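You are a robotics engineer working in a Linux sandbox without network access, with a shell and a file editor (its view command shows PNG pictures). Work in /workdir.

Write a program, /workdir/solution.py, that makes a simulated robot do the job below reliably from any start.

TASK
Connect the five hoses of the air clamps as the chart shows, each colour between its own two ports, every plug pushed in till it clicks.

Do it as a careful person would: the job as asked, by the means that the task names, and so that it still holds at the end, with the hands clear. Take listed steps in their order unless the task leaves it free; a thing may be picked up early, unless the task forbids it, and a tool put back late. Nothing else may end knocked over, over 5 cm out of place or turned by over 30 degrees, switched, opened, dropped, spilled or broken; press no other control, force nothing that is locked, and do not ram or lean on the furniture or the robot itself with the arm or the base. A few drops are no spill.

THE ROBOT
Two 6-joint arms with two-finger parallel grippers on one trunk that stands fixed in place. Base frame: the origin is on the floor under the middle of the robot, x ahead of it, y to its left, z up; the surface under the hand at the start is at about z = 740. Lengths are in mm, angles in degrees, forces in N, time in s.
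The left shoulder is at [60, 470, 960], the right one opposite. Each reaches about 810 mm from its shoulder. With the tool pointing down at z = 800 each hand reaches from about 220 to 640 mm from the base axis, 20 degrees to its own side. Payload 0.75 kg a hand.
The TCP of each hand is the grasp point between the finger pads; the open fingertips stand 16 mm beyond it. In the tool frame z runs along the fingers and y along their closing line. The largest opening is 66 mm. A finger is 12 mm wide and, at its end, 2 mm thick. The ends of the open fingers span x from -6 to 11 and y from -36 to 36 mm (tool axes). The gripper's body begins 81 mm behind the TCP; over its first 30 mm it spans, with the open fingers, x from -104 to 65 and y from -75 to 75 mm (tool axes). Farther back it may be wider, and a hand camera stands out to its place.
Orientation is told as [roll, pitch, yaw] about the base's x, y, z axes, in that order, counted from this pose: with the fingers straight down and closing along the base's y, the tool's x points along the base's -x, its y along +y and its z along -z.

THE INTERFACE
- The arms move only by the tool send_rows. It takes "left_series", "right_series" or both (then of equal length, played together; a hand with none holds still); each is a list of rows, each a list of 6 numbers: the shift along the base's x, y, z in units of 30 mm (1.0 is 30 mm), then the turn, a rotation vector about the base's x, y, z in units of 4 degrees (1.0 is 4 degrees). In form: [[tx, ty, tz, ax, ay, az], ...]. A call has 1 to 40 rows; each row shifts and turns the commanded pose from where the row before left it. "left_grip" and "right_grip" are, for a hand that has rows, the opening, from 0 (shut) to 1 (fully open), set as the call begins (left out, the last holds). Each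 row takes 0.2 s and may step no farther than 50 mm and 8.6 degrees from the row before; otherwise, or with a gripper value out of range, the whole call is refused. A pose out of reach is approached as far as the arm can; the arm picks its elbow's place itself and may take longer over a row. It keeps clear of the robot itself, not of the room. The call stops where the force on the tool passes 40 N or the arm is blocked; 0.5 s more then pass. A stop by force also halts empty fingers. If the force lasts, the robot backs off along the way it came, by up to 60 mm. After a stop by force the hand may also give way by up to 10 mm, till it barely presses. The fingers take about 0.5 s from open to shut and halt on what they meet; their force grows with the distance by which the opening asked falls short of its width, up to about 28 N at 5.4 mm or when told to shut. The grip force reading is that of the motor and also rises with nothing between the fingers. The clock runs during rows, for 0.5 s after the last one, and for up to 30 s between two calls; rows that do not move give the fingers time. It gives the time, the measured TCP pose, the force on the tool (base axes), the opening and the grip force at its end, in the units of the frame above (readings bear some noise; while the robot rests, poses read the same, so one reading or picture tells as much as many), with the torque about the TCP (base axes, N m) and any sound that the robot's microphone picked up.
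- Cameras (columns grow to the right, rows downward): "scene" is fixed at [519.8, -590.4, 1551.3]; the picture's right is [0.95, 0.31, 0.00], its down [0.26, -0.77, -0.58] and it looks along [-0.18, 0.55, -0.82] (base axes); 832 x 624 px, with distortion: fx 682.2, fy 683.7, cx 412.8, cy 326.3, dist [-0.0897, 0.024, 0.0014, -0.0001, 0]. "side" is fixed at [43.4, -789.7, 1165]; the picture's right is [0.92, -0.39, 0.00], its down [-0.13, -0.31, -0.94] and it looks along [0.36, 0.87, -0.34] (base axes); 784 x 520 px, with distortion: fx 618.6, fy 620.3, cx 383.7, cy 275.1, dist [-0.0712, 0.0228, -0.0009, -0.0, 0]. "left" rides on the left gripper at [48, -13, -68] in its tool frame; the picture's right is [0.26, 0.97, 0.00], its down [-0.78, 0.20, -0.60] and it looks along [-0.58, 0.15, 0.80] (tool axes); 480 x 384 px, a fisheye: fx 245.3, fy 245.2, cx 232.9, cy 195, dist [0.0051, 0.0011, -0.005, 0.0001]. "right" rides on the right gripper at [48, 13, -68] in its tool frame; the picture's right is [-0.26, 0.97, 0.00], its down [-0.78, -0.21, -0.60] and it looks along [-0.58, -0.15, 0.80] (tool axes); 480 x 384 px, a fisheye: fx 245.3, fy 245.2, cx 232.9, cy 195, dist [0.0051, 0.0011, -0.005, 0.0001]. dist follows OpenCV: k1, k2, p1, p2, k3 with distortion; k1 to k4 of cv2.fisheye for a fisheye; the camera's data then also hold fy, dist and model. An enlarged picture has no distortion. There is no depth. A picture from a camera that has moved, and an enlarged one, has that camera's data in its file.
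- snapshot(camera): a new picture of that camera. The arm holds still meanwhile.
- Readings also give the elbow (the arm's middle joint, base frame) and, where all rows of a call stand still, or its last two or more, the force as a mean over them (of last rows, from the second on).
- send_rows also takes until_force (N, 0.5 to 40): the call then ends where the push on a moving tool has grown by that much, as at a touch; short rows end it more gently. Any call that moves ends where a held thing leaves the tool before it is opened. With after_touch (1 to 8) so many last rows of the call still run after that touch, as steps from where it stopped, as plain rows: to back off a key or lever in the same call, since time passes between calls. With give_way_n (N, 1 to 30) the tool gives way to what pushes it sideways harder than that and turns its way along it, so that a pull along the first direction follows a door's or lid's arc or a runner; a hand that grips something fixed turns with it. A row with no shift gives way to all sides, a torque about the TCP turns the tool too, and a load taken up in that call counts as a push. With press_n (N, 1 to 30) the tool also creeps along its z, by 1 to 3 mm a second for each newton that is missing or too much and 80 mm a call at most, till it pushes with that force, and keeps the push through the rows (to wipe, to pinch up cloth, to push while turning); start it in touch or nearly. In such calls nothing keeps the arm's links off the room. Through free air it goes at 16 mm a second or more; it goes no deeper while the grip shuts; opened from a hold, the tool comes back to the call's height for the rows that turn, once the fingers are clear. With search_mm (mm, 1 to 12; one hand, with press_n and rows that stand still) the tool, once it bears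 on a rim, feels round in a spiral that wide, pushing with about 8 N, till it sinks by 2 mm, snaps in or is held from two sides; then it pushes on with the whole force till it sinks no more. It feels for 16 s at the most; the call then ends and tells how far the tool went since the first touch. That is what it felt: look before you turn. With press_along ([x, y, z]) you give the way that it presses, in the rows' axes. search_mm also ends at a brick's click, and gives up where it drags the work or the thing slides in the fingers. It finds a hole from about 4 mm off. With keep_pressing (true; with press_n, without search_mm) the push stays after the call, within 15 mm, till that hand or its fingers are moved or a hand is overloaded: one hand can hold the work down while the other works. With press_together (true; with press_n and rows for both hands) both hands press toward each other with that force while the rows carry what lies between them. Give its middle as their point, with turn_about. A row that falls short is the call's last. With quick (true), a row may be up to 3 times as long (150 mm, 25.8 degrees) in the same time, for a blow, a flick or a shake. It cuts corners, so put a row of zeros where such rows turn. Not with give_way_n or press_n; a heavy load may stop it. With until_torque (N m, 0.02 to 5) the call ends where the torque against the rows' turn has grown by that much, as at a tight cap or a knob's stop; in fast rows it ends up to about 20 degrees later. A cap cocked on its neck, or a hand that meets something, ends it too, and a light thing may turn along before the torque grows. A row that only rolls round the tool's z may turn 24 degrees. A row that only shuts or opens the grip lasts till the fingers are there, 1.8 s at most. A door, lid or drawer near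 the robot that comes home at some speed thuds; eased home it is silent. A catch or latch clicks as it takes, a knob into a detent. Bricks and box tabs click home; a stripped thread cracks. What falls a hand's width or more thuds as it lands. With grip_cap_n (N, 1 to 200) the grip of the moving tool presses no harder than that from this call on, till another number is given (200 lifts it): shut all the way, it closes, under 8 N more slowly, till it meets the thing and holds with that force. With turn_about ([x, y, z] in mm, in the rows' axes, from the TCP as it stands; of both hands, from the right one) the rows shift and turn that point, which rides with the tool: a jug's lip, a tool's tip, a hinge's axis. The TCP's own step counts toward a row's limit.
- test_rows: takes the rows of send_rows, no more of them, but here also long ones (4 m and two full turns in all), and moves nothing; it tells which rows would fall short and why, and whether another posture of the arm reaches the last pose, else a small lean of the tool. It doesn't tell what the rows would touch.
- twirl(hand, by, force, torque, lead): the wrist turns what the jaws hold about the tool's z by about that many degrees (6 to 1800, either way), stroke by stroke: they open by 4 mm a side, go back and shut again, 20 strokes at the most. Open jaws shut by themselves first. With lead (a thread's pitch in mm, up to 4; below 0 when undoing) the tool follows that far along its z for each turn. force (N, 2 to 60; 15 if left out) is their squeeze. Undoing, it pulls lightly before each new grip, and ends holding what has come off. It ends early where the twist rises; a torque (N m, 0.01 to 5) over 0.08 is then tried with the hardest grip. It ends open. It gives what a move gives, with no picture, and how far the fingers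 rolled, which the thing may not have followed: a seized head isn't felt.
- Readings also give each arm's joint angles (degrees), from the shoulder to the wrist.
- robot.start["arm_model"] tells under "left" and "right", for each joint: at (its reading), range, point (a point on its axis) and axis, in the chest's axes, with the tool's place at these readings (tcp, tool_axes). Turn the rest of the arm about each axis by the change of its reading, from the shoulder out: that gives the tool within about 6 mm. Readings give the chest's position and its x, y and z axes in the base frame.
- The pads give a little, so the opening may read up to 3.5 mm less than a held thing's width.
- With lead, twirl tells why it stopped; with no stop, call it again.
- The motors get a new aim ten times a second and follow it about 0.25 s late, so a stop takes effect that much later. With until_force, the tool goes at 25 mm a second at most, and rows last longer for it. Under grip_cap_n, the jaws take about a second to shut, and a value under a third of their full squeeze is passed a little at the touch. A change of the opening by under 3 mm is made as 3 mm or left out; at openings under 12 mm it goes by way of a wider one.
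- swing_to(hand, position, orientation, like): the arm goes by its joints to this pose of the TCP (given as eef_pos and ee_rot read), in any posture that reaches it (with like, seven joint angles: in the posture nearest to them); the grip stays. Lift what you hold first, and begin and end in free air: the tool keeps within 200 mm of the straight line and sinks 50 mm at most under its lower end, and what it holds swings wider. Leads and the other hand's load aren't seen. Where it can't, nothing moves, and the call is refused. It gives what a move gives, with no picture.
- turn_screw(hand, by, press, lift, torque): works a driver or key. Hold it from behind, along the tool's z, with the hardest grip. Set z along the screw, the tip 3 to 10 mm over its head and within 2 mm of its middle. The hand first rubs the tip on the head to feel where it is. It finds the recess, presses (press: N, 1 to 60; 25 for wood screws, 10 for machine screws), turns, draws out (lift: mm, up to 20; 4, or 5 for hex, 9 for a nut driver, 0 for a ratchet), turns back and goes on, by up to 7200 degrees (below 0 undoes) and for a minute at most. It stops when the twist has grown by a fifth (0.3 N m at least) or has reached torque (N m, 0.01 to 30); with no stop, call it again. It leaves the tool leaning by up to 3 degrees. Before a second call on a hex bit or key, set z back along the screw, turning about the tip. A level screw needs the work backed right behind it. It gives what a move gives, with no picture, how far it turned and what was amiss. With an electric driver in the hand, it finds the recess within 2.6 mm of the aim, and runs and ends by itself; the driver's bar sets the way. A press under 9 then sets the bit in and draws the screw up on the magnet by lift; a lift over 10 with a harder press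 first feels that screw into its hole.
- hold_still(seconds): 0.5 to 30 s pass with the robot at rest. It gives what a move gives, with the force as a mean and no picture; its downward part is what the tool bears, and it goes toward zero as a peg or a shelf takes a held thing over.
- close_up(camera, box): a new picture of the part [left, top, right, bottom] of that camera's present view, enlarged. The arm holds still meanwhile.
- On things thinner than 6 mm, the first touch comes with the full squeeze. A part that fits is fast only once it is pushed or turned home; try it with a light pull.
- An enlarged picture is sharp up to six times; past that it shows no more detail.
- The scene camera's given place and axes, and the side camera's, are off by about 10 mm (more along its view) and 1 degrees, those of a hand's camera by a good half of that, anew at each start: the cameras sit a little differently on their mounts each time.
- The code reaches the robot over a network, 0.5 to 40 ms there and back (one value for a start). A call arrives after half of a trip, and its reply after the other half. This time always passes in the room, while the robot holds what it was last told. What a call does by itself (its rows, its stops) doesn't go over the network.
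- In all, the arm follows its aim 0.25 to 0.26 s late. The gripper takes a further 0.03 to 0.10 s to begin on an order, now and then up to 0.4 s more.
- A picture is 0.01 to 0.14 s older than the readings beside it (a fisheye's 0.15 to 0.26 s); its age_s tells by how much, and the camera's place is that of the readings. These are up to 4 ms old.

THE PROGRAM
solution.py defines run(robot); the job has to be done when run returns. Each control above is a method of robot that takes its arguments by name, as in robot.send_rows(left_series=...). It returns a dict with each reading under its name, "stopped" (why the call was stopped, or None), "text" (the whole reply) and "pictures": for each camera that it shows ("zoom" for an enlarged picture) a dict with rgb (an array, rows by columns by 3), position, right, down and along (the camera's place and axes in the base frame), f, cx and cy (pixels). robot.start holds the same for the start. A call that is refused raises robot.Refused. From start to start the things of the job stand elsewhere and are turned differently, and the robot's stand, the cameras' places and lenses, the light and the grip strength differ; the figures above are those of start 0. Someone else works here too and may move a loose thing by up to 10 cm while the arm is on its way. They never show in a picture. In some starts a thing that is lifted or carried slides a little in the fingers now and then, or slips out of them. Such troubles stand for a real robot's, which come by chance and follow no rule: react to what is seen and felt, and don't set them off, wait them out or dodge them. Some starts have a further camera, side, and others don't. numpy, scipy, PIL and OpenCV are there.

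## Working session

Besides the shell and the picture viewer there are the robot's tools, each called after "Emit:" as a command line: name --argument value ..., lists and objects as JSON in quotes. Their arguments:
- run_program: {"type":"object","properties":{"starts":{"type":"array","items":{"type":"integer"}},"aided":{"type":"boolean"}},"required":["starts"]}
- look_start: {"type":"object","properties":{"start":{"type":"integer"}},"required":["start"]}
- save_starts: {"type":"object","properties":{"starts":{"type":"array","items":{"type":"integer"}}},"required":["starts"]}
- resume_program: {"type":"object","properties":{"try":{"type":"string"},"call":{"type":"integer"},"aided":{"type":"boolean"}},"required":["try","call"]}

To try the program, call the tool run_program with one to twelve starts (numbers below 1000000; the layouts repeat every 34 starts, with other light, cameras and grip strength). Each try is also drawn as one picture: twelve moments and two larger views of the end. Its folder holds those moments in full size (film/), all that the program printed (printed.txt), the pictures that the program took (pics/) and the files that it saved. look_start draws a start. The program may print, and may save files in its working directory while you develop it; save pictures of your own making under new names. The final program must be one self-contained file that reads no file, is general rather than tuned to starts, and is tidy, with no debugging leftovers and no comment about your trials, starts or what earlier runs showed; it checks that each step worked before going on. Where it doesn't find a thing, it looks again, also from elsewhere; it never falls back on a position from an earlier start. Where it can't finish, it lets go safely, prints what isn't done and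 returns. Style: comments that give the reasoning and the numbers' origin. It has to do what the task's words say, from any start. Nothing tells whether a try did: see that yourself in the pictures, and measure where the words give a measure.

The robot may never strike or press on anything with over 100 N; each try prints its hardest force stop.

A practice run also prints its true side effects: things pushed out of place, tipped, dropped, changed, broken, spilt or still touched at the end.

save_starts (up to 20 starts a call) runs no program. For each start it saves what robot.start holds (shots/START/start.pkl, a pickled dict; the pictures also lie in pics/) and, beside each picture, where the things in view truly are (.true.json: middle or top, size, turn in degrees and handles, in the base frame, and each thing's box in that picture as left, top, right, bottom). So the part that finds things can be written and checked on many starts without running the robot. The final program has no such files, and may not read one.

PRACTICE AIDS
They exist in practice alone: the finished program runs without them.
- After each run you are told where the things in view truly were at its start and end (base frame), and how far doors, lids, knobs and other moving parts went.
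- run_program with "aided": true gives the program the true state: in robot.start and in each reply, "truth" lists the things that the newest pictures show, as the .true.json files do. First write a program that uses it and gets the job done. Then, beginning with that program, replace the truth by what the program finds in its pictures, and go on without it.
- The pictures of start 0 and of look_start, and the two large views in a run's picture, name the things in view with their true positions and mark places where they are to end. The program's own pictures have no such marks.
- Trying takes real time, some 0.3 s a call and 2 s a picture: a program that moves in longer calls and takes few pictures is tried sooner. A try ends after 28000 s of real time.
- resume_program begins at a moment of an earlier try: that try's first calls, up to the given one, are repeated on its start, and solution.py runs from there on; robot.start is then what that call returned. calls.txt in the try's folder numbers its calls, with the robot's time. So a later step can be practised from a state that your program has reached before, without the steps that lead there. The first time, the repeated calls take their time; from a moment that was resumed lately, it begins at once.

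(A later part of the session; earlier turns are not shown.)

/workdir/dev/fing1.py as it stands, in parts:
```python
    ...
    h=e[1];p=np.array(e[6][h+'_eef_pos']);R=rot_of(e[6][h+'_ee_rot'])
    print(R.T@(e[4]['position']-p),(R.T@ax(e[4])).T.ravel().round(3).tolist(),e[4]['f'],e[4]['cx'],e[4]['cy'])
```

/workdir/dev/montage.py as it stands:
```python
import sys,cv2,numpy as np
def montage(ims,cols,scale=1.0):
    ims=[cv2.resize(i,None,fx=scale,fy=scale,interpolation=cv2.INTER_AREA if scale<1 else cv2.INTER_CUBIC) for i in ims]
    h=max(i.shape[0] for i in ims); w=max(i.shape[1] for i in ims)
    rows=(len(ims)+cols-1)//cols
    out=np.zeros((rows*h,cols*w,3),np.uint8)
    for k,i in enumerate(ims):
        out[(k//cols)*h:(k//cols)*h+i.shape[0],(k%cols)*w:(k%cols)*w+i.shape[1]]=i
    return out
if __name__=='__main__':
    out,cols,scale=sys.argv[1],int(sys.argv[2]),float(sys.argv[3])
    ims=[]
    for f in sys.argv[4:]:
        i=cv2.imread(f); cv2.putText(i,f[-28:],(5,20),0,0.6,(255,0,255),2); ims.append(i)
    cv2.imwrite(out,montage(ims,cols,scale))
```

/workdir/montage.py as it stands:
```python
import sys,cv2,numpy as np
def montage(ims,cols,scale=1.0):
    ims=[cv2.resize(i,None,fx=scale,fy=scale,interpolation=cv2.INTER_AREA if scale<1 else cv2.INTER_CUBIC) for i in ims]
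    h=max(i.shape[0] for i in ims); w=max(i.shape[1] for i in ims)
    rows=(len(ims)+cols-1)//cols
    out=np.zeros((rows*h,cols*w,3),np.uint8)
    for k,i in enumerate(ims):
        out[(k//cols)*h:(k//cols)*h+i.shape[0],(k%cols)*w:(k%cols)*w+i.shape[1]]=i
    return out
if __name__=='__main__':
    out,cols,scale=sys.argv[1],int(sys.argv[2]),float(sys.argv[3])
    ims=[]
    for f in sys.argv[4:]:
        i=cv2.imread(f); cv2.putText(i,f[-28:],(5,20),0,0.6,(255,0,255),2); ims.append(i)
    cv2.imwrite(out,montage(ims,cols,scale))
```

```bash
mkdir -p /workdir/src; cd /workdir; cat > src/a_geom.py <<'E'
import cv2
import numpy as np
from scipy.spatial.transform import Rotation

# ---------------------------------------------------------------- geometry

def unit(v):
    return v / np.linalg.norm(v, axis=-1, keepdims=True)


def turn(vector):
    """Rotation matrix of a rotation vector in degrees."""
    return cv2.Rodrigues(np.radians(np.asarray(vector, float)))[0]


def turn_vector(matrix):
    return Rotation.from_matrix(matrix).as_rotvec(degrees=True)


def rot_x(a):
    c, s = np.cos(np.radians(a)), np.sin(np.radians(a))
    return np.array([[1, 0, 0], [0, c, -s], [0, s, c]])


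def rot_y(a):
    c, s = np.cos(np.radians(a)), np.sin(np.radians(a))
    return np.array([[c, 0, s], [0, 1, 0], [-s, 0, c]])


def rot_z(a):
    c, s = np.cos(np.radians(a)), np.sin(np.radians(a))
    return np.array([[c, -s, 0], [s, c, 0], [0, 0, 1]])


def wrap(angle):
    return (angle + 180) % 360 - 180


def nearest_rotation(matrix):
    u, _, v = np.linalg.svd(matrix)
    return u @ v


class Pose:
    """A rigid placement: origin p and axes R (as columns)."""

    def __init__(self, p=(0, 0, 0), R=np.eye(3)):
        self.p, self.R = np.array(p, float), np.array(R, float)

    def __matmul__(self, other):
        return Pose(self.p + self.R @ other.p, self.R @ other.R)

    def __call__(self, points):
        return np.asarray(points, float) @ self.R.T + self.p

    def inv(self):
        return Pose(-self.R.T @ self.p, self.R.T)

    def shifted(self, by):
        return Pose(self.p + by, self.R)

    def nudged(self, by):
        """Shifted by by[:3] and turned by by[3:] about its own origin, in the outer axes."""
        return Pose(self.p + by[:3], turn(by[3:]) @ self.R)

    def minus(self, other):
        return np.r_[self.p - other.p, turn_vector(self.R @ other.R.T)]


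def jacobian(function, x, step=1e-2):
    y = function(x)
    return y, np.stack([(function(x + d) - y) / step for d in np.eye(len(x)) * step], -1)


# -------------------------------------------------------------- kinematics

DOWN = np.diag([-1.0, 1, -1])     # tool axes at orientation [0, 0, 0]
SIDE = {"left": 1, "right": -1}
# Link lengths, and the upper arm's built-in bend, as the points of arm_model give them.
UPPER_ARM, FOREARM, HAND, BEND = 305.94, 300.0, 199.7, 11.31


class Chain:
    """One arm: waist, shoulder, elbow, and a wrist whose three axes meet. Angles as read."""

    def __init__(self, hand, start):
        model = start["arm_model"][hand]
        self.sign = -SIDE[hand]
        self.shoulder = np.add(model["point"][1], start["chest position"])
        self.limits = np.delete(np.array(model["range"]), 2, 0)

    def frames(self, q):
        """Elbow, wrist and the axes of the waist, forearm, rolled forearm and tool."""
        waist = rot_z(self.sign * q[0])
        forearm = waist @ rot_y(q[1] + q[2])
        rolled = forearm @ rot_z(self.sign * q[3])
        elbow = self.shoulder + UPPER_ARM * waist @ rot_y(q[1] + BEND)[:, 2]
        wrist = elbow + FOREARM * forearm[:, 2]
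        return elbow, wrist, waist, forearm, rolled, rolled @ rot_y(q[4]) @ rot_z(self.sign * q[5])

    def pose(self, q):
        _, wrist, _, _, _, tool = self.frames(q)
        return Pose(wrist + HAND * tool[:, 2], tool)

    def stretch(self, pose):
        return np.linalg.norm(pose.p - HAND * pose.R[:, 2] - self.shoulder)

    def joints(self, pose):
        """Elbow-up angles for a pose; one that is too far gives the outstretched arm."""
        w = pose.p - HAND * pose.R[:, 2] - self.shoulder
        d = np.clip(np.linalg.norm(w), 50, UPPER_ARM + FOREARM - 1e-3)
        azimuth = np.degrees(np.arctan2(w[1], w[0]))
        slope = np.degrees(np.arctan2(np.hypot(w[0], w[1]), w[2]))
        upper = slope - np.degrees(np.arccos((UPPER_ARM**2 + d * d - FOREARM**2) / (2 * UPPER_ARM * d)))
        fore = slope + np.degrees(np.arccos((FOREARM**2 + d * d - UPPER_ARM**2) / (2 * FOREARM * d)))
        m = (rot_z(azimuth) @ rot_y(fore)).T @ pose.R
        roll, bend, spin = np.degrees([np.arctan2(m[1, 2], m[0, 2]), np.arccos(np.clip(m[2, 2], -1, 1)),
                                       np.arctan2(m[2, 1], -m[2, 0])])
        return np.array([self.sign * azimuth, upper - BEND, fore - upper + BEND,
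                         self.sign * roll, bend, self.sign * spin])

    def leverage(self, q):
        """How the weight's torque on each joint varies with the posture (about 1 at its largest)."""
        _, _, waist, forearm, rolled, tool = self.frames(q)
        hand = np.cross(tool[:, 2], [0, 0, -1])
        fore = np.sin(np.radians(q[1] + q[2])) + 0.3 * hand @ waist[:, 1]
        return np.array([0, 0.5 * np.sin(np.radians(q[1] + BEND)) + 0.3 * fore, fore,
                         self.sign * hand @ forearm[:, 2], hand @ rolled[:, 1], 0])
E
cat > src/b_vision.py <<'E'


# ------------------------------------------------- pictures and edge models

class View:
    """A picture with its lens. Points and rays are in the camera's axes (right, down, along)."""

    def __init__(self, picture):
        self.rgb = picture["rgb"]
        self.f = np.array([picture["f"], picture.get("fy", picture["f"])])
        self.centre = np.array([picture["cx"], picture["cy"]])
        self.fisheye = np.array(picture["dist"]) if picture.get("model") == "fisheye" else None
        self.stated = Pose(picture["position"], nearest_rotation(
            np.stack([picture["right"], picture["down"], picture["along"]], 1)))
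        self.size = np.array(self.rgb.shape[1::-1])
        # Logarithms make every edge measure independent of exposure and shade.
        self.log = np.log(cv2.GaussianBlur(self.rgb.astype(np.float32), (0, 0), 0.7) + 10)

    def project(self, points):
        xy, z = points[..., :2], points[..., 2:]
        if self.fisheye is None:
            return xy / np.maximum(z, 1e-3) * self.f + self.centre
        r = np.linalg.norm(xy, axis=-1, keepdims=True) + 1e-9
        a = np.minimum(np.arctan2(r, z), 1.5)
        k = self.fisheye
        a2 = a * a
        return xy / r * a * (1 + a2 * (k[0] + a2 * (k[1] + a2 * (k[2] + a2 * k[3])))) * self.f + self.centre

    def rays(self, pixels):
        xy = (np.asarray(pixels, float) - self.centre) / self.f
        if self.fisheye is None:
            return unit(np.concatenate([xy, np.ones_like(xy[..., :1])], -1))
        r = np.linalg.norm(xy, axis=-1, keepdims=True) + 1e-9
        a, k = r, self.fisheye
        for _ in range(5):
            a2 = a * a
            a = r / (1 + a2 * (k[0] + a2 * (k[1] + a2 * (k[2] + a2 * k[3]))))
        return np.concatenate([xy / r * np.sin(a), np.cos(a)], -1)

    def shows(self, pixels, margin=2):
        inside = ((pixels >= margin) & (pixels < self.size - margin - 1)).all(-1)
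        if self.fisheye is not None:      # the lens's circle ends at about 62 degrees
            inside &= np.linalg.norm((pixels - self.centre) / self.f, axis=-1) < 1.04
        return inside


def sample(image, pixels):
    """Bilinear values of an image at pixels of any shape."""
    flat = pixels.reshape(-1, 2).astype(np.float32)
    count = len(flat)
    grid = np.concatenate([flat, np.zeros((-count % 512, 2), np.float32)]).reshape(-1, 512, 2)
    values = cv2.remap(image, grid, None, cv2.INTER_LINEAR, borderMode=cv2.BORDER_REPLICATE)
    return values.reshape((-1,) + image.shape[2:])[:count].reshape(pixels.shape[:-1] + image.shape[2:])


class Edges:
    """Points on a thing's edges. Each has a tangent, a way across the edge, and the colour mix
    (weights on log r, g, b) that rises that way; a mix of zeros stands for any change."""

    def __init__(self, points=(), tangents=(), across=(), mix=(), tag=()):
        self.points = np.reshape(points, (-1, 3)).astype(float)
        self.tangents, self.across, self.mix = (
            np.broadcast_to(np.reshape(a, (-1, 3)), self.points.shape).astype(float) for a in (tangents, across, mix))
        self.tag = np.broadcast_to(tag, len(self.points))

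    @staticmethod
    def line(a, b, across, mix, count, tag=0):
        a, b = np.array(a, float), np.array(b, float)
        return Edges(a + np.outer((np.arange(count) + 0.5) / count, b - a), unit(b - a), across, mix, tag)

    @staticmethod
    def join(parts):
        return Edges(*(np.concatenate([getattr(e, name) for e in parts])
                       for name in ("points", "tangents", "across", "mix", "tag")))

    def __getitem__(self, keep):
        return Edges(self.points[keep], self.tangents[keep], self.across[keep], self.mix[keep], self.tag[keep])

    def __len__(self):
        return len(self.points)

    def drawn(self, view, pose):
        """Pixels, and the unit normals in the picture, of the thing at this pose in the camera's frame."""
        at = view.project(pose(self.points))
        along = unit(view.project(pose(self.points + 0.2 * self.tangents)) - at + 1e-9)
        normal = np.stack([-along[:, 1], along[:, 0]], 1)
        way = ((view.project(pose(self.points + 0.2 * self.across)) - at) * normal).sum(1)
        return at, normal * np.where(way < 0, -1, 1)[:, None]


def edge_rise(view, edges, at, normal):
    """The rise of each point's colour mix over 2 px across the edge. at: (points, ..., 2)."""
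    shape = (len(edges),) + (1,) * (at.ndim - 2)
    normal = normal.reshape(shape + (2,))
    change = sample(view.log, at + normal) - sample(view.log, at - normal)
    rise = (change * edges.mix.reshape(shape + (3,))).sum(-1)
    free = ~edges.mix.any(1)
    rise[free] = np.linalg.norm(change[free], axis=-1) / 1.5
    return rise * view.shows(at)


def best_placement(view, edges, poses, blur=0.0, full=0.25):
    """Scores (0 to 1) of many poses: the mean rise at the edges, each capped at `full`."""
    soft = view
    if blur:
        soft = View.__new__(View)
        soft.__dict__.update(view.__dict__, log=cv2.GaussianBlur(view.log, (0, 0), blur) * max(1, blur))
    _, normal = edges.drawn(view, poses[len(poses) // 2])
    local = np.einsum("kij,nj->nki", np.array([p.R for p in poses]), edges.points) + np.array([p.p for p in poses])
    return np.clip(edge_rise(soft, edges, view.project(local), normal) / full, -0.5, 1).mean(0)


class Fit:
    """Result of fit_edges: the values x, their information from the picture alone, and which edges were met."""


def fit_edges(view, edges_at, pose_at, x, prior, prior_information, radii, floor=0.06):
    """Fits values x so that the edges_at(x), placed at pose_at(x), lie on the picture's edges.
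    Each round seeks along the normals within a smaller radius (px)."""
    x = np.array(x, float)
    result = Fit()
    for radius in radii:
        edges = edges_at(x)
        result.x, result.edges, result.met = x, edges, np.zeros(len(edges), bool)
        result.information = np.zeros((len(x), len(x)))
        if not len(edges):
            break
        at, normal = edges.drawn(view, pose_at(x))
        steps = np.arange(-radius - 0.5, radius + 1, 0.5)
        rise = edge_rise(view, edges, at[:, None] + steps[None, :, None] * normal[:, None], normal)
        low, mid, high = rise[:, :-2], rise[:, 1:-1], rise[:, 2:]
        peaks = (mid >= low) & (mid > high) & (mid > floor)
        merit = peaks * np.minimum(mid, 6 * floor) * np.exp(-0.5 * (steps[1:-1] / (0.8 * radius)) ** 2)
        pick = (np.arange(len(edges)), merit.argmax(1))
        bend = np.minimum(low[pick] - 2 * mid[pick] + high[pick], -1e-6)
        offset = steps[1:-1][pick[1]] + 0.25 * np.clip((low[pick] - high[pick]) / bend, -1, 1)
        seen = at + offset[:, None] * normal
        trust = (merit[pick] > 0) * np.minimum(mid[pick] / (2.5 * floor), 1)
        scale = max(0.35 * radius, 0.6)
        for _ in range(3):
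            miss, slope = jacobian(lambda v: ((view.project(pose_at(v)(edges.points)) - seen) * normal).sum(1), x)
            weight = trust / (1 + (miss / scale) ** 2) ** 2 / scale**2
            result.information = slope.T @ (weight[:, None] * slope)
            x = x - np.linalg.solve(result.information + prior_information,
                                    slope.T @ (weight * miss) + prior_information @ (x - prior))
        result.x, result.miss, result.seen = x, miss, seen
        result.met = (trust > 0) & (np.abs(miss) < 1.5 * scale)
    return result
E
cat > dev/lib.py <<'E'
import sys,pickle,glob,os
sys.path.insert(0,'/workdir/dev')
from montage import montage
src=''.join(open(f).read() for f in sorted(glob.glob('/workdir/src/*.py')))
open('/workdir/tmp/_all.py','w').write(src)
exec(compile(src,'/workdir/tmp/_all.py','exec'))
np.set_printoptions(precision=2,suppress=True,linewidth=200)
def draw_fit(view,fit,pose,scale=2,gamma=0.7,im=None):
    if im is None: im=cv2.resize((255*(view.rgb[...,::-1]/255.)**gamma).astype('u1'),None,fx=scale,fy=scale,interpolation=cv2.INTER_CUBIC)
    if len(fit.edges):
        at,n=fit.edges.drawn(view,pose)
        for a,m in zip(at,fit.met):
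            if abs(a).max()<3000: cv2.circle(im,tuple(int(v) for v in np.round(((a+.5)*scale-.5)*16)),24,(0,255,0) if m else (255,0,255),-1,cv2.LINE_AA,4)
    return im
def old_pose(r,h): return Pose(r[h+'_eef_pos'],Rotation.from_euler('xyz',r[h+'_ee_rot'],degrees=True).as_matrix()@DOWN)
E
cat > dev/t_rail.py <<'E'
from lib import *
PY=[350,280,185,92,46,0,-46,-92,-230,-300]
def rail_edges(lx=17.8,z0=13.5,z1=26.5,hw=15,rr=4.7):
    parts=[]
    for k,y in enumerate(PY):
        mix=(1,0,0) if abs(y)<100 else (0,0,1)
        parts+=[Edges.line((lx,y-hw+1,z0),(lx,y+hw-1,z0),(0,0,1),mix,8,1),Edges.line((lx,y-hw+1,z1),(lx,y+hw-1,z1),(0,0,-1),mix,8,2),
          Edges.line((lx,y-hw,z0+1),(lx,y-hw,z1-1),(0,1,0),mix,5,3),Edges.line((lx,y+hw,z0+1),(lx,y+hw,z1-1),(0,-1,0),mix,5,3)]
        a=np.radians(np.arange(0,360,18)+9); o=np.stack([0*a,np.cos(a),np.sin(a)],1)
        parts.append(Edges(o*rr+[0,y,0],np.cross(o,[1,0,0]),o,(1,0,-1),4))
    parts.append(Edges.line((15,-400,-40),(15,450,-40),(0,0,1),(1,-1,0),85,5))
    return Edges.join(parts)
RE=rail_edges()
def fit_rail(v,cam,radii=(6,4,2,1.5),E=RE):
    pose_at=lambda x:cam.nudged(x).inv()
    e=E[v.shows(v.project(cam.inv()(E.points)))]
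    f=fit_edges(v,lambda x:e,pose_at,np.zeros(6),np.zeros(6),np.diag([.01]*3+[.3]*3),radii)
    return f,cam.nudged(f.x)
if __name__=='__main__':
    L=pickle.load(open('runs/006_start0/log.pkl','rb'))
    E=[e for e in L if e[0]=='pic' and e[2]=='sv']
    C,A,X=pickle.load(open('tmp/sfm2.pkl','rb')); C=C/0.9578
    res={k:[] for k in range(1,6)}; ims=[]; out=[]
    for i,e in enumerate(E):
        v=View(e[4]); f,c=fit_rail(v,Pose(C[i],A[i]),E=RE[RE.tag<5]); out.append((c.p,c.R))
        f2=fit_edges(v,lambda x:RE[v.shows(v.project(c.inv()(RE.points)))],lambda x:c.nudged(x).inv(),np.zeros(6),np.zeros(6),np.eye(6)*1e6,(5,))
        at,n=f2.edges.drawn(v,c.inv()); at2=v.project(c.inv()(f2.edges.points+f2.edges.across)); mm=((at2-at)*n).sum(1)
        for k in res: res[k]+=list((-f2.miss/mm)[f2.met&(f2.edges.tag==k)])
        if i%6==0: print(i,f.x,f.met.sum(),len(f.met))
        if i in (0,5,9,13,39,43,51,74): ims.append(draw_fit(v,f2,c.inv(),1))
    for k in res: print(k,len(res[k]),np.median(res[k]),np.std(res[k]))
    cv2.imwrite('tmp/a.png',montage(ims,4))
    pickle.dump(out,open('tmp/cams006.pkl','wb'))
E
cd /workdir; python3 dev/t_rail.py
```

```text
0 [ 1.36 -0.07 -0.37  0.13 -0.05 -0.  ] 46 46
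6 [ 0.57  0.32  0.46  0.04  0.21 -0.14] 136 144
12 [-1.82  0.79 -5.64 -0.05 -1.78 -0.2 ] 85 102
18 [ 0.65  0.16 -0.72 -0.03 -0.21 -0.08] 46 46
24 [ 0.58 -0.68 -1.15  0.   -0.35  0.21] 46 46
30 [ 0.95  0.11 -0.3  -0.08  0.01 -0.16] 127 146
36 [-0.04 -0.1  -0.89  0.03 -0.31  0.04] 157 181
42 [ 1.22 -1.42  0.64  0.14  0.38  0.4 ] 88 98
48 [ 0.03 -1.15 -2.3   0.08 -0.51  0.16] 84 92
54 [-2.12 -1.32 -5.64  0.21 -1.68  0.37] 130 176
60 [ 1.12 -0.49  0.21  0.17  0.27  0.16] 69 128
66 [ 1.5   1.81 -0.06 -0.35  0.22 -0.66] 81 92
72 [-0.06  2.93 -1.02 -0.46 -0.3  -0.88] 72 138
1 1316 -0.036026946238601386 0.10263556336859248
2 1314 -0.08203759755513532 0.1110655576713074
3 1633 -0.08772902039989121 0.16836663035846916
4 3035 0.09478811619585116 0.1731495486523083
5 1160 0.6125710154844752 0.40164140245336405
```

View /workdir/tmp/a.png

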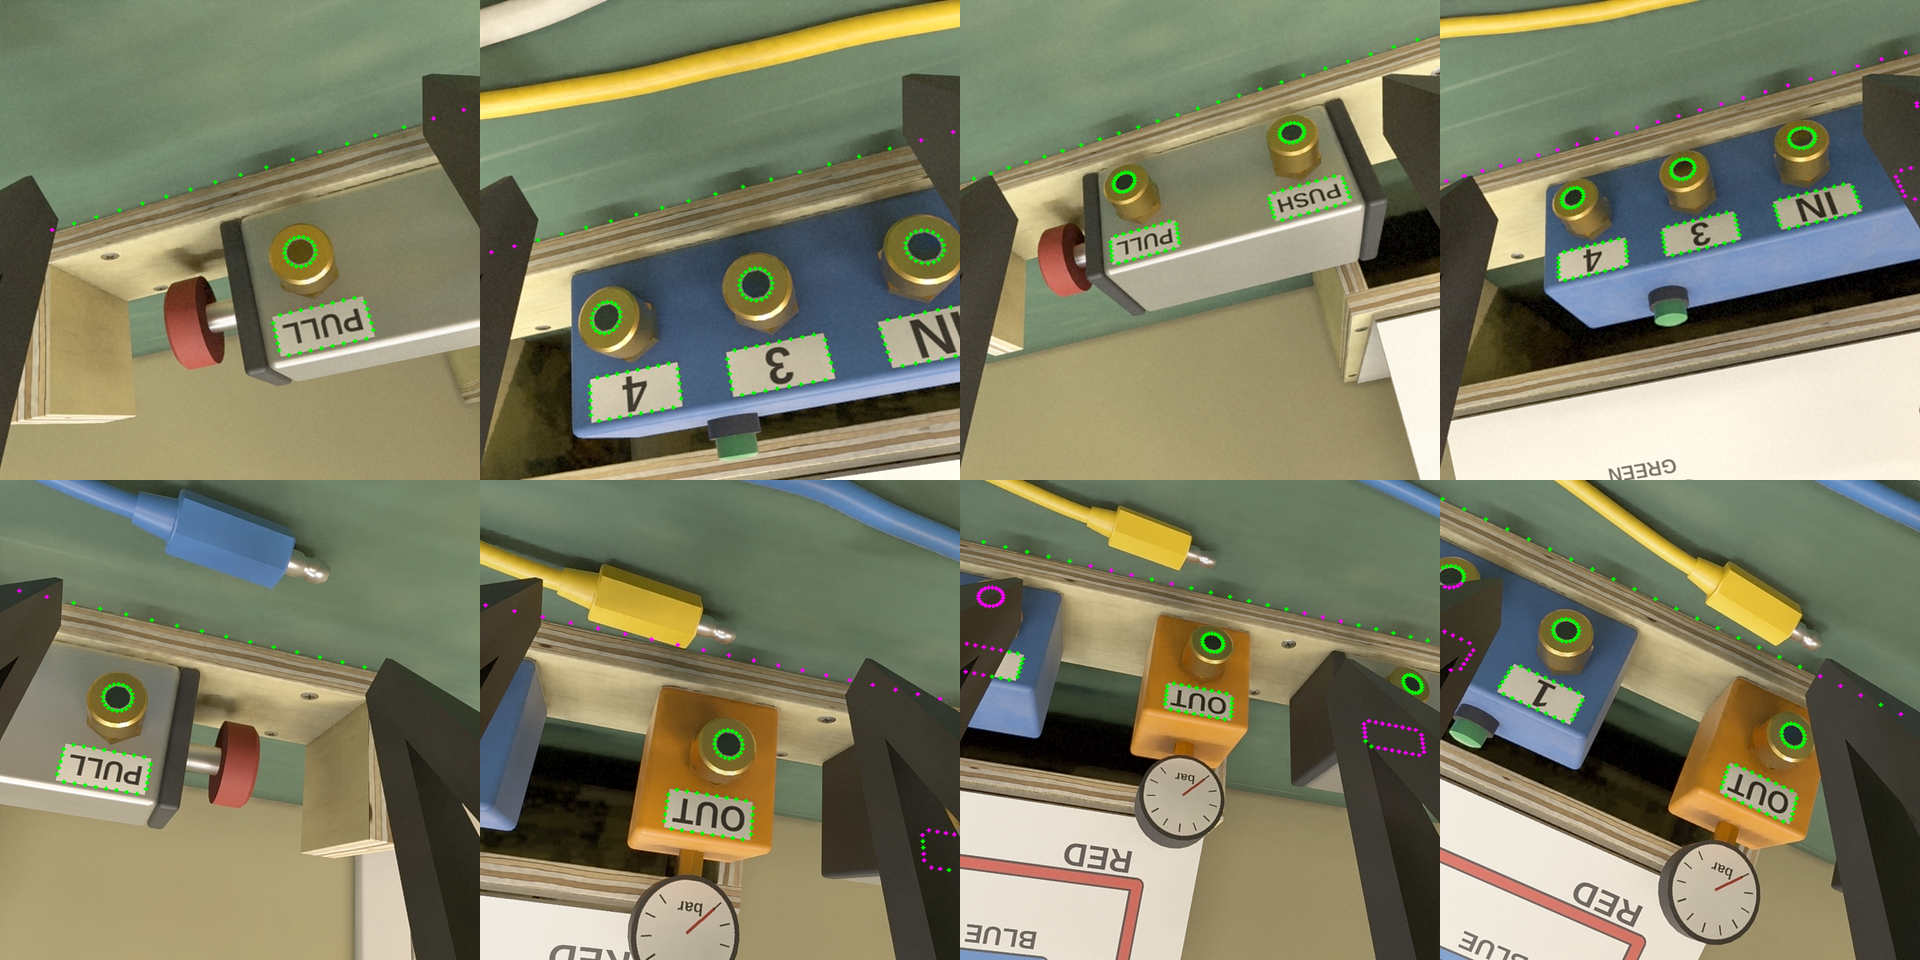

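```bash
cd /workdir; python3 - <<'E'
s=open('src/b_vision.py').read()
s=s.replace('''        # Logarithms make every edge measure independent of exposure and shade.
        self.log = np.log(cv2.GaussianBlur(self.rgb.astype(np.float32), (0, 0), 0.7) + 10)
''','''        # The 10 keeps the grain of dark parts from counting as contrast.
        self.smooth = cv2.GaussianBlur(self.rgb.astype(np.float32), (0, 0), 0.7) + 10
''')
a=s.index('def edge_rise'); b=s.index('class Fit:')
s=s[:a]+'''def mixed(change, mix):
    """A relative change of r, g and b (points, ..., 3) as the rise of each point's colour mix."""
    rise = np.einsum("n...c,nc->n...", change, mix)
    free = ~mix.any(1)
    rise[free] = np.linalg.norm(change[free], axis=-1) / 1.5
    return rise


def placement_scores(view, edges, pose, shifts, gap=1.0, full=0.25):
    """For each shift (camera's axes) of the thing from `pose`, the mean rise across its edges,
    each capped at `full`: 1 is a perfect match. A wider gap (px) forgives a coarser grid."""
    image = np.log(cv2.GaussianBlur(view.smooth, (0, 0), 0.6 * gap))
    step = gap * edges.drawn(view, pose)[1][:, None]
    at = view.project(pose(edges.points)[:, None] + shifts)
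    rise = mixed(sample(image, at + step) - sample(image, at - step), edges.mix)
    return (np.clip(rise / full, -0.5, 1) * view.shows(at)).mean(0)


def lattice(*axes):
    return np.stack(np.meshgrid(*axes, indexing="ij"), -1).reshape(-1, len(axes))


'''+s[b:]
s=s.replace('''        rise = edge_rise(view, edges, at[:, None] + steps[None, :, None] * normal[:, None], normal)
''','''        line = at[:, None] + steps[None, :, None] * normal[:, None]
        ahead, behind = sample(view.smooth, line + normal[:, None]), sample(view.smooth, line - normal[:, None])
        # Dividing by one level for the whole line frees the rise from the exposure without shifting its peak.
        rise = mixed((ahead - behind) * 2 / (ahead + behind).mean(1, keepdims=True), edges.mix) * view.shows(line)
''')
open('src/b_vision.py','w').write(s)
E
cat > dev/t_rail2.py <<'E'
from t_rail import *
L=pickle.load(open('runs/006_start0/log.pkl','rb'))
E=[e for e in L if e[0]=='pic' and e[2]=='sv']
C,A,X=pickle.load(open('tmp/sfm2.pkl','rb')); C=C/0.9578
rows={k:[] for k in range(1,6)}
for i,e in enumerate(E):
    v=View(e[4]); c=Pose(C[i],A[i])
    ed=RE[v.shows(v.project(c.inv()(RE.points)))]
    f=fit_edges(v,lambda x:ed,lambda x:c.nudged(x).inv(),np.zeros(6),np.zeros(6),np.eye(6)*1e6,(3,))
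    at,n=ed.drawn(v,c.inv())
    g=lambda d:((v.project(c.inv()(ed.points+0.1*np.array(d)))-at)*n).sum(1)/0.1
    G=np.c_[g([1,0,0]),g([0,1,0]),g([0,0,1]),g(ed.across)]
    for k in rows:
        s=f.met&(ed.tag==k); rows[k].append(np.c_[G[s],-f.miss[s],ed.points[s,1]])
for k,cols in ((1,[0,2]),(2,[0,2]),(3,[0,1,3]),(4,[0,1,2,3]),(5,[0,2])):
    R=np.concatenate(rows[k])
    for nm,s in (('blue',abs(R[:,5])<115),('rest',abs(R[:,5])>=115)):
        r=R[s]
        for it in range(3):
            x=np.linalg.lstsq(r[:,cols],r[:,4],rcond=None)[0]; e=r[:,cols]@x-r[:,4]; r=r[abs(e)<2.5*e.std()]
        print(k,nm,len(r),cols,x,e.std())
for i,e in enumerate(E):
    if i%6==0: f,c=fit_rail(View(e[4]),Pose(C[i],A[i]),E=RE[RE.tag<5]); print(i,f.x)
E
python3 dev/t_rail2.py
```

```text
1 blue 725 [0, 2] [0.09 0.02] 0.12753971767259545
1 rest 571 [0, 2] [0.17 0.03] 0.14198917373991649
2 blue 713 [0, 2] [0.06 0.1 ] 0.11984189470045863
2 rest 579 [0, 2] [0.  0.1] 0.21459044300667338
3 blue 885 [0, 1, 3] [-0.04  0.   -0.06] 0.12913384897790506
3 rest 663 [0, 1, 3] [-0.19  0.17 -0.02] 0.5145454101474948
4 blue 1681 [0, 1, 2, 3] [ 0.01  0.   -0.12  0.03] 0.24156175922997564
4 rest 1265 [0, 1, 2, 3] [-0.13  0.18 -0.04  0.04] 0.40137122146188203
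5 blue 434 [0, 2] [0.17 0.43] 0.19355840292293133
5 rest 792 [0, 2] [0.05 0.51] 0.19694757600535187
0 [ 0.97  0.35  1.52  0.03  0.62 -0.13]
6 [ 0.5   0.33  1.53  0.01  0.65 -0.13]
12 [-0.15  0.08 -1.41  0.05 -0.39 -0.04]
18 [ 0.82  0.39  1.71 -0.05  0.77 -0.16]
24 [ 1.14  0.52  1.29 -0.06  0.66 -0.24]
30 [ 0.75  0.14  0.92 -0.03  0.5  -0.1 ]
36 [ 0.84  0.29  1.65 -0.04  0.66 -0.1 ]
42 [ 0.73 -0.14  1.42 -0.    0.59 -0.03]
48 [ 1.34 -0.82  0.32  0.04  0.29  0.08]
54 [-0.44  0.12 -1.14 -0.01 -0.31 -0.01]
60 [ 1.02 -0.4   1.14  0.05  0.59  0.16]
66 [ 0.86  0.41  1.29 -0.09  0.59 -0.19]
72 [ 0.97  0.43  1.11 -0.08  0.46 -0.2 ]
```

```bash
cd /workdir; cat > dev/t_back.py <<'E'
from t_rail import *
import t_rail
RE=rail_edges(17.9,13.6,26.7,15.05,4.73); RE.points[RE.tag==5]+=[0.1,0,0.6]
st=pickle.load(open('shots/0/start.pkl','rb')); ch=Chain('right',st)
def pred(e):
    P=old_pose(e[6],'right'); q=ch.joints(P); v=View(e[4]); m=P.inv()@v.stated
    T=ch.pose(q+[-1.14,-1.3,0.67,4.2,-0.55,-1.56]+np.array([0,.3,.29,-.17,.09,0])*ch.leverage(q))
    return v,q,T,(T@m.nudged(np.array([-6.74,-2.81,18.01,0.2,-0.03,-0.1]))).shifted(-np.array([503.7,-28.2,782.2]))
for run,tags in (('007',('s',)),('005',('s0','s1','s2'))):
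    L=pickle.load(open(f'runs/{run}_start0/log.pkl','rb')); q0=None
    for e in L:
        if e[0]=='pic' and e[2] in tags:
            v,q,T,c=pred(e)
            f,c2=fit_rail(v,c,(12,8,4,2,1.5),RE)
            tip=c.inv()(T.p-[503.7,-28.2,782.2]+np.array([30,0,0]))
            print(e[2],e[6]['t'],'dq',q-(q if q0 is None else q0),'tip',c2(tip),'err',c2(tip)-c(tip),'rot',f.x[3:],f.met.sum()); q0=q
E
python3 dev/t_back.py
```

```text
s 46.4 dq [0. 0. 0. 0. 0. 0.] tip [-35.72 -66.12  13.04] err [ 2.25 -3.14 -1.32] rot [-0.18  0.04 -0.38] 105
s 47.5 dq [ 0.08  0.11 -0.22  0.06  0.18  0.06] tip [-38.18 -62.54  13.91] err [-0.11 -0.37 -0.44] rot [-0.08  0.46  0.13] 52
s 49.5 dq [ 0.01  0.03 -0.09  0.04  0.05 -0.05] tip [-38.53 -61.87  13.74] err [-0.55 -0.01 -0.71] rot [-0.12 -0.25 -0.03] 51
s 50.5 dq [  2.51   5.47 -10.49   3.09   5.3   -2.24] tip [-37.74 -22.22  11.42] err [-0.36  0.28 -0.55] rot [-0.14  0.08 -0.03] 149
s 51.5 dq [ 0.04  0.1  -0.18  0.    0.23  0.08] tip [-38.05 -18.31  10.99] err [-0.64  4.07 -0.85] rot [-0.09  0.14 -0.03] 150
s 53.6 dq [ 0.01  0.04 -0.11  0.04  0.06 -0.04] tip [-37.97 -18.03  11.18] err [-0.66  4.05 -0.76] rot [-0.1   0.15 -0.04] 152
s 54.5 dq [-2.07 -3.88  9.75 -2.93 -5.22  1.72] tip [-41.56 -58.89   2.31] err [-0.55 -0.14 -1.04] rot [-0.09 -0.17 -0.16] 44
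s 55.6 dq [ 0.01 -0.09  0.06  0.02  0.03 -0.02] tip [-41.21 -59.31   2.93] err [ 0.01 -0.46 -0.91] rot [-0.12  0.05 -0.12] 54
s 57.6 dq [-0.04 -0.09  0.14 -0.01 -0.15 -0.01] tip [-41.33 -55.2    3.23] err [-0.12  3.86 -0.82] rot [-0.09  0.11 -0.01] 111
s 58.4 dq [ 0.04  0.01 -0.1   0.    0.33  0.09] tip [-41.88 -59.45   3.16] err [-0.52 -0.01 -1.15] rot [-0.08 -0.22  0.09] 56
s 59.5 dq [-0.03 -0.04  0.    0.05 -0.09 -0.08] tip [-41.31 -58.99   3.94] err [-0.16  0.25 -0.68] rot [-0.12  0.19 -0.09] 51
s 61.5 dq [ 0.01  0.04 -0.2   0.11  0.18 -0.05] tip [-41.49 -58.73   4.03] err [-0.63  0.09 -1.08] rot [-0.12 -0.22 -0.06] 53
s 62.2 dq [-0.02 -0.03 -0.68  0.12  0.3   0.12] tip [-39.49 -52.69   7.37] err [-0.94  3.73 -1.28] rot [-0.15  0.11  0.06] 115
s 63.3 dq [ 0.01  0.   -0.05  0.03  0.05 -0.03] tip [-38.52 -54.94   8.77] err [ 0.03  1.28 -0.08] rot [-0.1   0.84  0.02] 57
s 65.3 dq [ 0.03 -0.01 -0.07  0.08 -0.02 -0.06] tip [-39.34 -51.41   8.55] err [-0.7   4.11 -0.7 ] rot [-0.11  0.12  0.01] 119
s 66.1 dq [-0.    0.    0.06 -0.14 -0.31  0.04] tip [-38.66 -55.05   8.5 ] err [-0.28 -0.2  -0.68] rot [-0.11 -0.05 -0.09] 56
s 67.2 dq [-0.02 -0.02  0.07 -0.02 -0.1  -0.07] tip [-38.57 -54.74   8.33] err [-0.2   0.22 -0.76] rot [-0.12  0.03 -0.14] 53
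s 69.2 dq [ 0.02  0.02 -0.02 -0.03  0.11  0.04] tip [-39.16 -55.22   7.91] err [-0.67 -0.07 -1.06] rot [-0.11 -0.35 -0.02] 57
s 70.0 dq [-0.06 -0.01  0.87 -0.2  -0.5   0.01] tip [-40.77 -57.81   4.98] err [-0.18  0.45 -0.06] rot [-0.05 -0.08  0.04] 57
s 71.0 dq [-0.09 -0.01  0.06 -0.03 -0.09 -0.03] tip [-40.4  -55.01   4.1 ] err [-0.32  3.86 -0.75] rot [-0.16  0.09 -0.01] 112
s 73.0 dq [-0.02 -0.05  0.08 -0.02 -0.03  0.01] tip [-40.44 -55.35   4.15] err [-0.35  3.83 -0.81] rot [-0.13  0.08  0.02] 112
s0 7.0 dq [0. 0. 0. 0. 0. 0.] tip [-38.74 -61.22   6.93] err [-0.4   3.88 -0.55] rot [-0.13 -0.    0.09] 129
s0 8.5 dq [-0.46  0.39 -0.79  0.39 -0.02 -0.86] tip [-34.23 -60.39   6.75] err [-0.53  4.45 -0.77] rot [-0.11  0.07 -0.06] 126
s0 10.0 dq [-0.46  0.37 -0.73  0.29  0.2  -0.68] tip [-30.06 -61.17   6.72] err [-0.84  4.51 -0.71] rot [-0.11  0.09  0.05] 118
s0 11.5 dq [-0.33  0.23 -0.78  0.5   0.12 -0.98] tip [-25.93 -60.59   8.19] err [-0.44  4.13 -0.56] rot [-0.1   0.07  0.03] 118
s0 12.9 dq [-0.06  0.09 -0.05 -0.22  0.07  0.22] tip [-24.87 -61.29   7.84] err [-0.16  4.16 -0.49] rot [-0.07  0.1   0.  ] 120
s0 14.4 dq [ 0.03 -0.06  0.81 -0.39 -0.09  0.71] tip [-27.35 -64.8    4.31] err [-0.17  4.17 -0.82] rot [-0.08  0.03 -0.04] 118
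s0 15.9 dq [ 0.32  0.    0.6  -0.23 -0.13  0.6 ] tip [-30.64 -66.18   1.76] err [ 0.44  3.3  -0.59] rot [-0.11  0.06 -0.16] 120
s0 17.4 dq [ 0.49 -0.1   0.89 -0.4  -0.14  0.88] tip [-36.12 -66.26  -1.06] err [ 0.58  3.96 -0.32] rot [-0.06  0.1  -0.14] 121
s0 18.9 dq [ 0.48 -0.19  0.57 -0.35 -0.01  0.75] tip [-40.89 -65.76  -2.08] err [ 0.12  3.9  -0.61] rot [-0.11  0.23 -0.02] 125
s0 20.4 dq [ 0.3  -0.17  0.65 -0.41 -0.17  0.86] tip [-44.1  -66.48  -3.29] err [ 0.22  3.75 -0.61] rot [-0.16  0.13 -0.03] 129
s0 21.9 dq [ 0.43 -0.52  0.73 -0.18 -0.05  0.61] tip [-48.1  -66.2   -2.25] err [ 0.53  3.66 -0.84] rot [-0.14  0.09 -0.08] 128
s0 23.4 dq [ 0.41 -0.31  0.71 -0.35 -0.11  0.79] tip [-52.4  -66.21  -2.42] err [ 0.35  3.81 -0.69] rot [-0.11  0.2   0.08] 133
s0 24.9 dq [ 0.01 -0.11  0.01  0.08  0.02 -0.01] tip [-52.93 -65.72  -1.73] err [-0.08  4.1  -0.79] rot [-0.16  0.04 -0.01] 133
s0 26.4 dq [-0.09 -0.04 -0.52  0.34  0.02 -0.83] tip [-51.48 -63.29   0.57] err [-0.57  4.2  -1.  ] rot [-0.13  0.01  0.02] 139
s0 27.9 dq [-0.42  0.02 -0.74  0.33  0.07 -0.82] tip [-46.64 -62.47   3.31] err [-0.56  4.   -1.35] rot [-0.2  -0.   -0.21] 136
s0 29.4 dq [-0.38  0.   -0.6   0.24 -0.01 -0.67] tip [-42.75 -61.39   5.95] err [-1.    4.37 -1.42] rot [-0.18  0.02 -0.25] 131
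s1 30.9 dq [-0.05  0.5  -1.06  0.42  0.56 -0.34] tip [-39.55 -59.55   7.19] err [-0.19  4.03 -0.35] rot [-0.09 -0.    0.03] 135
s1 32.4 dq [ 0.04  0.46 -0.96  0.36  0.5  -0.1 ] tip [-37.99 -57.49   6.71] err [-0.23  3.62 -0.91] rot [-0.14  0.07  0.1 ] 133
s1 33.9 dq [ 0.05  0.57 -1.09  0.36  0.53 -0.27] tip [-36.38 -54.37   6.55] err [-0.34  3.88 -0.75] rot [-0.11  0.    0.04] 136
s1 35.4 dq [ 0.22  0.5  -0.97  0.17  0.46 -0.13] tip [-35.81 -50.89   6.52] err [-0.4   3.73 -0.75] rot [-0.1   0.09  0.03] 146
s1 36.9 dq [ 0.02  0.03  0.02 -0.   -0.17 -0.04] tip [-36.02 -50.2    6.33] err [-0.44  3.82 -0.66] rot [-0.1   0.05  0.17] 148
s1 38.3 dq [-0.02 -0.05  1.21 -0.31 -0.62 -0.09] tip [-38.63 -53.98   1.31] err [ 0.26  4.26 -0.47] rot [-0.08  0.04 -0.04] 143
s1 39.8 dq [ 0.    0.01  0.68 -0.25 -0.41 -0.05] tip [-40.8  -56.27  -2.2 ] err [-0.01  4.19 -0.84] rot [-0.12  0.08 -0.09] 145
s1 41.3 dq [-0.3  -0.58  1.16 -0.45 -0.5   0.33] tip [-41.67 -60.72  -2.29] err [-0.64  4.71 -1.04] rot [-0.12  0.13 -0.01] 134
s1 42.8 dq [-0.28 -0.37  0.82 -0.32 -0.53  0.1 ] tip [-41.   -64.28  -2.22] err [-0.25  4.6  -0.79] rot [-0.17  0.01 -0.21] 126
s1 44.3 dq [-0.29 -0.55  1.22 -0.52 -0.65  0.42] tip [-41.44 -69.32  -2.5 ] err [-0.17  4.34 -0.81] rot [-0.15  0.14 -0.08] 127
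s1 45.8 dq [-0.31 -0.59  1.07 -0.39 -0.47  0.31] tip [-41.3  -73.56  -1.98] err [ 0.11  4.75 -0.89] rot [-0.14  0.05  0.01] 120
s1 47.3 dq [-0.29 -0.49  0.92 -0.34 -0.57  0.19] tip [-41.4  -77.36  -1.85] err [ 0.02  4.6  -1.1 ] rot [-0.15  0.07 -0.17] 119
s1 48.8 dq [-0.   -0.06 -0.19  0.19  0.33  0.01] tip [-41.42 -77.95  -0.36] err [-0.35  3.98 -0.77] rot [-0.14  0.18 -0.04] 122
s1 50.3 dq [-0.02  0.01 -0.86  0.44  0.45 -0.1 ] tip [-39.32 -75.6    2.59] err [-0.75  3.5  -1.37] rot [-0.22  0.13  0.  ] 116
s1 51.8 dq [ 0.19  0.03 -0.91  0.13  0.47  0.15] tip [-36.86 -71.23   7.42] err [-0.12  3.59 -0.55] rot [-0.14  0.15 -0.09] 119
s1 53.3 dq [ 0.34  0.53 -1.01  0.34  0.58 -0.26] tip [-36.87 -67.04   7.2 ] err [ 0.05  3.52 -0.45] rot [-0.13  0.08 -0.08] 123
s2 54.8 dq [-0.01 -0.01 -0.16  0.56  0.41 -0.6 ] tip [-37.63 -66.74   7.13] err [-0.13  4.23 -0.72] rot [-0.13  0.05 -0.09] 124
s2 56.2 dq [ 0.03 -0.01 -0.04  0.42  0.43 -0.41] tip [-38.54 -67.39   6.73] err [ 0.04  4.48 -0.81] rot [-0.14 -0.07 -0.24] 122
s2 57.8 dq [-0.02 -0.06  0.02  0.31  0.16 -0.62] tip [-39.11 -68.21   6.91] err [ 0.    4.11 -0.74] rot [-0.04  0.02 -0.07] 124
s2 59.2 dq [ 0.05 -0.29 -0.12  0.28  0.45 -0.34] tip [-39.44 -67.87   9.76] err [-0.15  4.21 -0.74] rot [-0.14  0.1  -0.09] 128
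s2 60.7 dq [-0.02 -0.07  0.01 -0.06 -0.17 -0.16] tip [-38.92 -67.45  10.54] err [-0.07  4.05 -0.67] rot [-0.1   0.26  0.  ] 125
s2 62.2 dq [ 0.06  0.05 -0.05 -0.4  -0.27  0.45] tip [-38.42 -66.46  10.96] err [-0.24  3.83 -0.53] rot [-0.08  0.15  0.32] 127
s2 63.7 dq [ 0.01 -0.05  0.   -0.36 -0.3   0.62] tip [-37.63 -65.24  11.79] err [-0.31  4.02 -0.59] rot [-0.09  0.1   0.09] 122
s2 65.2 dq [-0.    0.31 -0.04 -0.31 -0.47  0.26] tip [-37.09 -64.29  10.07] err [-0.27  4.03 -0.16] rot [-0.1   0.1  -0.05] 125
s2 66.7 dq [ 0.03  0.57  0.02 -0.49 -0.39  0.56] tip [-37.19 -64.29   5.11] err [-0.25  4.18 -0.38] rot [-0.13  0.08 -0.28] 122
s2 68.2 dq [-0.01  0.36  0.08 -0.35 -0.39  0.53] tip [-37.07 -64.46   1.34] err [-0.09  4.14 -0.9 ] rot [-0.14  0.05 -0.03] 123
s2 69.7 dq [ 0.01  0.53 -0.14 -0.33 -0.24  0.51] tip [-36.82 -64.36  -2.08] err [-0.1   4.08 -0.56] rot [-0.13  0.11 -0.06] 122
s2 71.2 dq [ 0.03  0.58  0.01 -0.36 -0.32  0.38] tip [-37.33 -64.63  -6.08] err [-0.07  4.13  0.38] rot [-0.08  0.11 -0.03] 122
s2 72.7 dq [0.01 0.04 0.   0.11 0.09 0.11] tip [-37.65 -64.83  -7.65] err [ 0.02  4.21 -0.69] rot [-0.12 -0.02 -0.01] 124
s2 74.2 dq [-0.02 -0.03  0.    0.32  0.18 -0.37] tip [-38.1  -65.49  -7.67] err [ 0.12  4.08 -0.62] rot [-0.03  0.04 -0.09] 120
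s2 75.7 dq [ 0.    0.06 -0.16  0.49  0.45 -0.68] tip [-38.77 -66.47  -8.05] err [ 0.12  3.81 -0.6 ] rot [-0.11  0.08  0.06] 122
s2 77.2 dq [ 0.01 -0.61  0.09  0.27  0.34 -0.32] tip [-38.92 -66.35  -3.84] err [-0.05  3.81 -1.11] rot [-0.14  0.12  0.08] 124
```

```bash
cd /workdir; cat > dev/t_k.py <<'E'
from lib import *
st=pickle.load(open('shots/0/start.pkl','rb'))
for h in ('right','left'):
    ch=Chain(h,st); D=[]
    for run in ('005','006','007'):
        qp=None
        for e in pickle.load(open(f'runs/{run}_start0/log.pkl','rb')):
            if e[0]=='go' and e[1]==h:
                r=e[5]; P=old_pose(r,h); q=ch.joints(P); qc=ch.joints(Pose(e[3],e[4]))
                _,J=jacobian(lambda x:ch.pose(x).minus(P),q); J=np.r_[J[:3]/1000*57.3,J[3:]]
                tau=J.T@np.r_[r[h+'_wrist_force'],r[h+'_moment']]
                D.append((q,qc-q,tau,ch.leverage(q),q-(q if qp is None else qp))); qp=q
    q,dq,tau,lev,mv=[np.array(a) for a in zip(*D)]
    print(h,len(q))
    for j in range(6):
        A=np.c_[tau[:,j],lev[:,j]+1e-6,np.ones(len(q))]
        if j==1: A=np.c_[tau[:,j],np.sin(np.radians(q[:,1]+BEND)),lev[:,2],np.ones(len(q))]
        x=np.linalg.lstsq(A,dq[:,j],rcond=1e-4)[0]; s=abs(mv[:,j])>2
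        B=np.c_[np.sign(mv[:,j]),A[:,1:]][s]; y=np.linalg.lstsq(B,dq[s,j],rcond=1e-4)[0]
        print(j,'deg/Nm, grav',x,(A@x-dq[:,j]).std().round(3),'| dead, grav',y,(B@y-dq[s,j]).std().round(3),s.sum(),'tau',np.abs(tau[s,j]).mean().round(2))
E
python3 dev/t_k.py
```

```text
right 161
0 deg/Nm, grav [-0.28 -0.   -0.49] 1.925 | dead, grav [ 0.63 -0.   -1.61] 2.954 49 tau 0.83
1 deg/Nm, grav [-0.51 -0.58 -3.42  3.98] 0.949 | dead, grav [ 1.17 -2.06 -3.93  5.02] 1.174 51 tau 0.46
2 deg/Nm, grav [-0.21  9.21 -8.87] 1.91 | dead, grav [ 0.99  8.4  -7.33] 3.069 50 tau 2.37
3 deg/Nm, grav [ -0.48 -35.03  11.39] 21.141 | dead, grav [  -1.77 -101.9    32.76] 36.306 41 tau 0.21
4 deg/Nm, grav [-0.04 -5.56  0.55] 2.86 | dead, grav [-1.27 -5.59  0.44] 4.656 50 tau 1.41
5 deg/Nm, grav [40.94 -0.   -4.32] 28.446 | dead, grav [ -9.58  -0.   -16.35] 55.823 39 tau 0.09
left 56
0 deg/Nm, grav [-0.62 -0.   -1.25] 2.875 | dead, grav [ 0.53 -0.   -1.61] 3.075 46 tau 0.69
1 deg/Nm, grav [-0.97  1.54 -3.78  4.01] 1.204 | dead, grav [ 0.87 -0.88 -4.91  5.72] 1.271 49 tau 0.5
2 deg/Nm, grav [-0.46  7.39 -6.4 ] 2.861 | dead, grav [ 0.77  6.21 -5.77] 3.003 48 tau 2.14
3 deg/Nm, grav [  4.96 -24.2    6.67] 35.547 | dead, grav [  0.71 -34.66  11.17] 42.316 39 tau 0.18
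4 deg/Nm, grav [ 0.33 -2.48 -1.12] 4.405 | dead, grav [-1.22 -4.66  0.18] 4.676 47 tau 1.3
5 deg/Nm, grav [ 80.8   -0.   -10.01] 46.782 | dead, grav [ -9.17  -0.   -16.85] 59.154 34 tau 0.1
```

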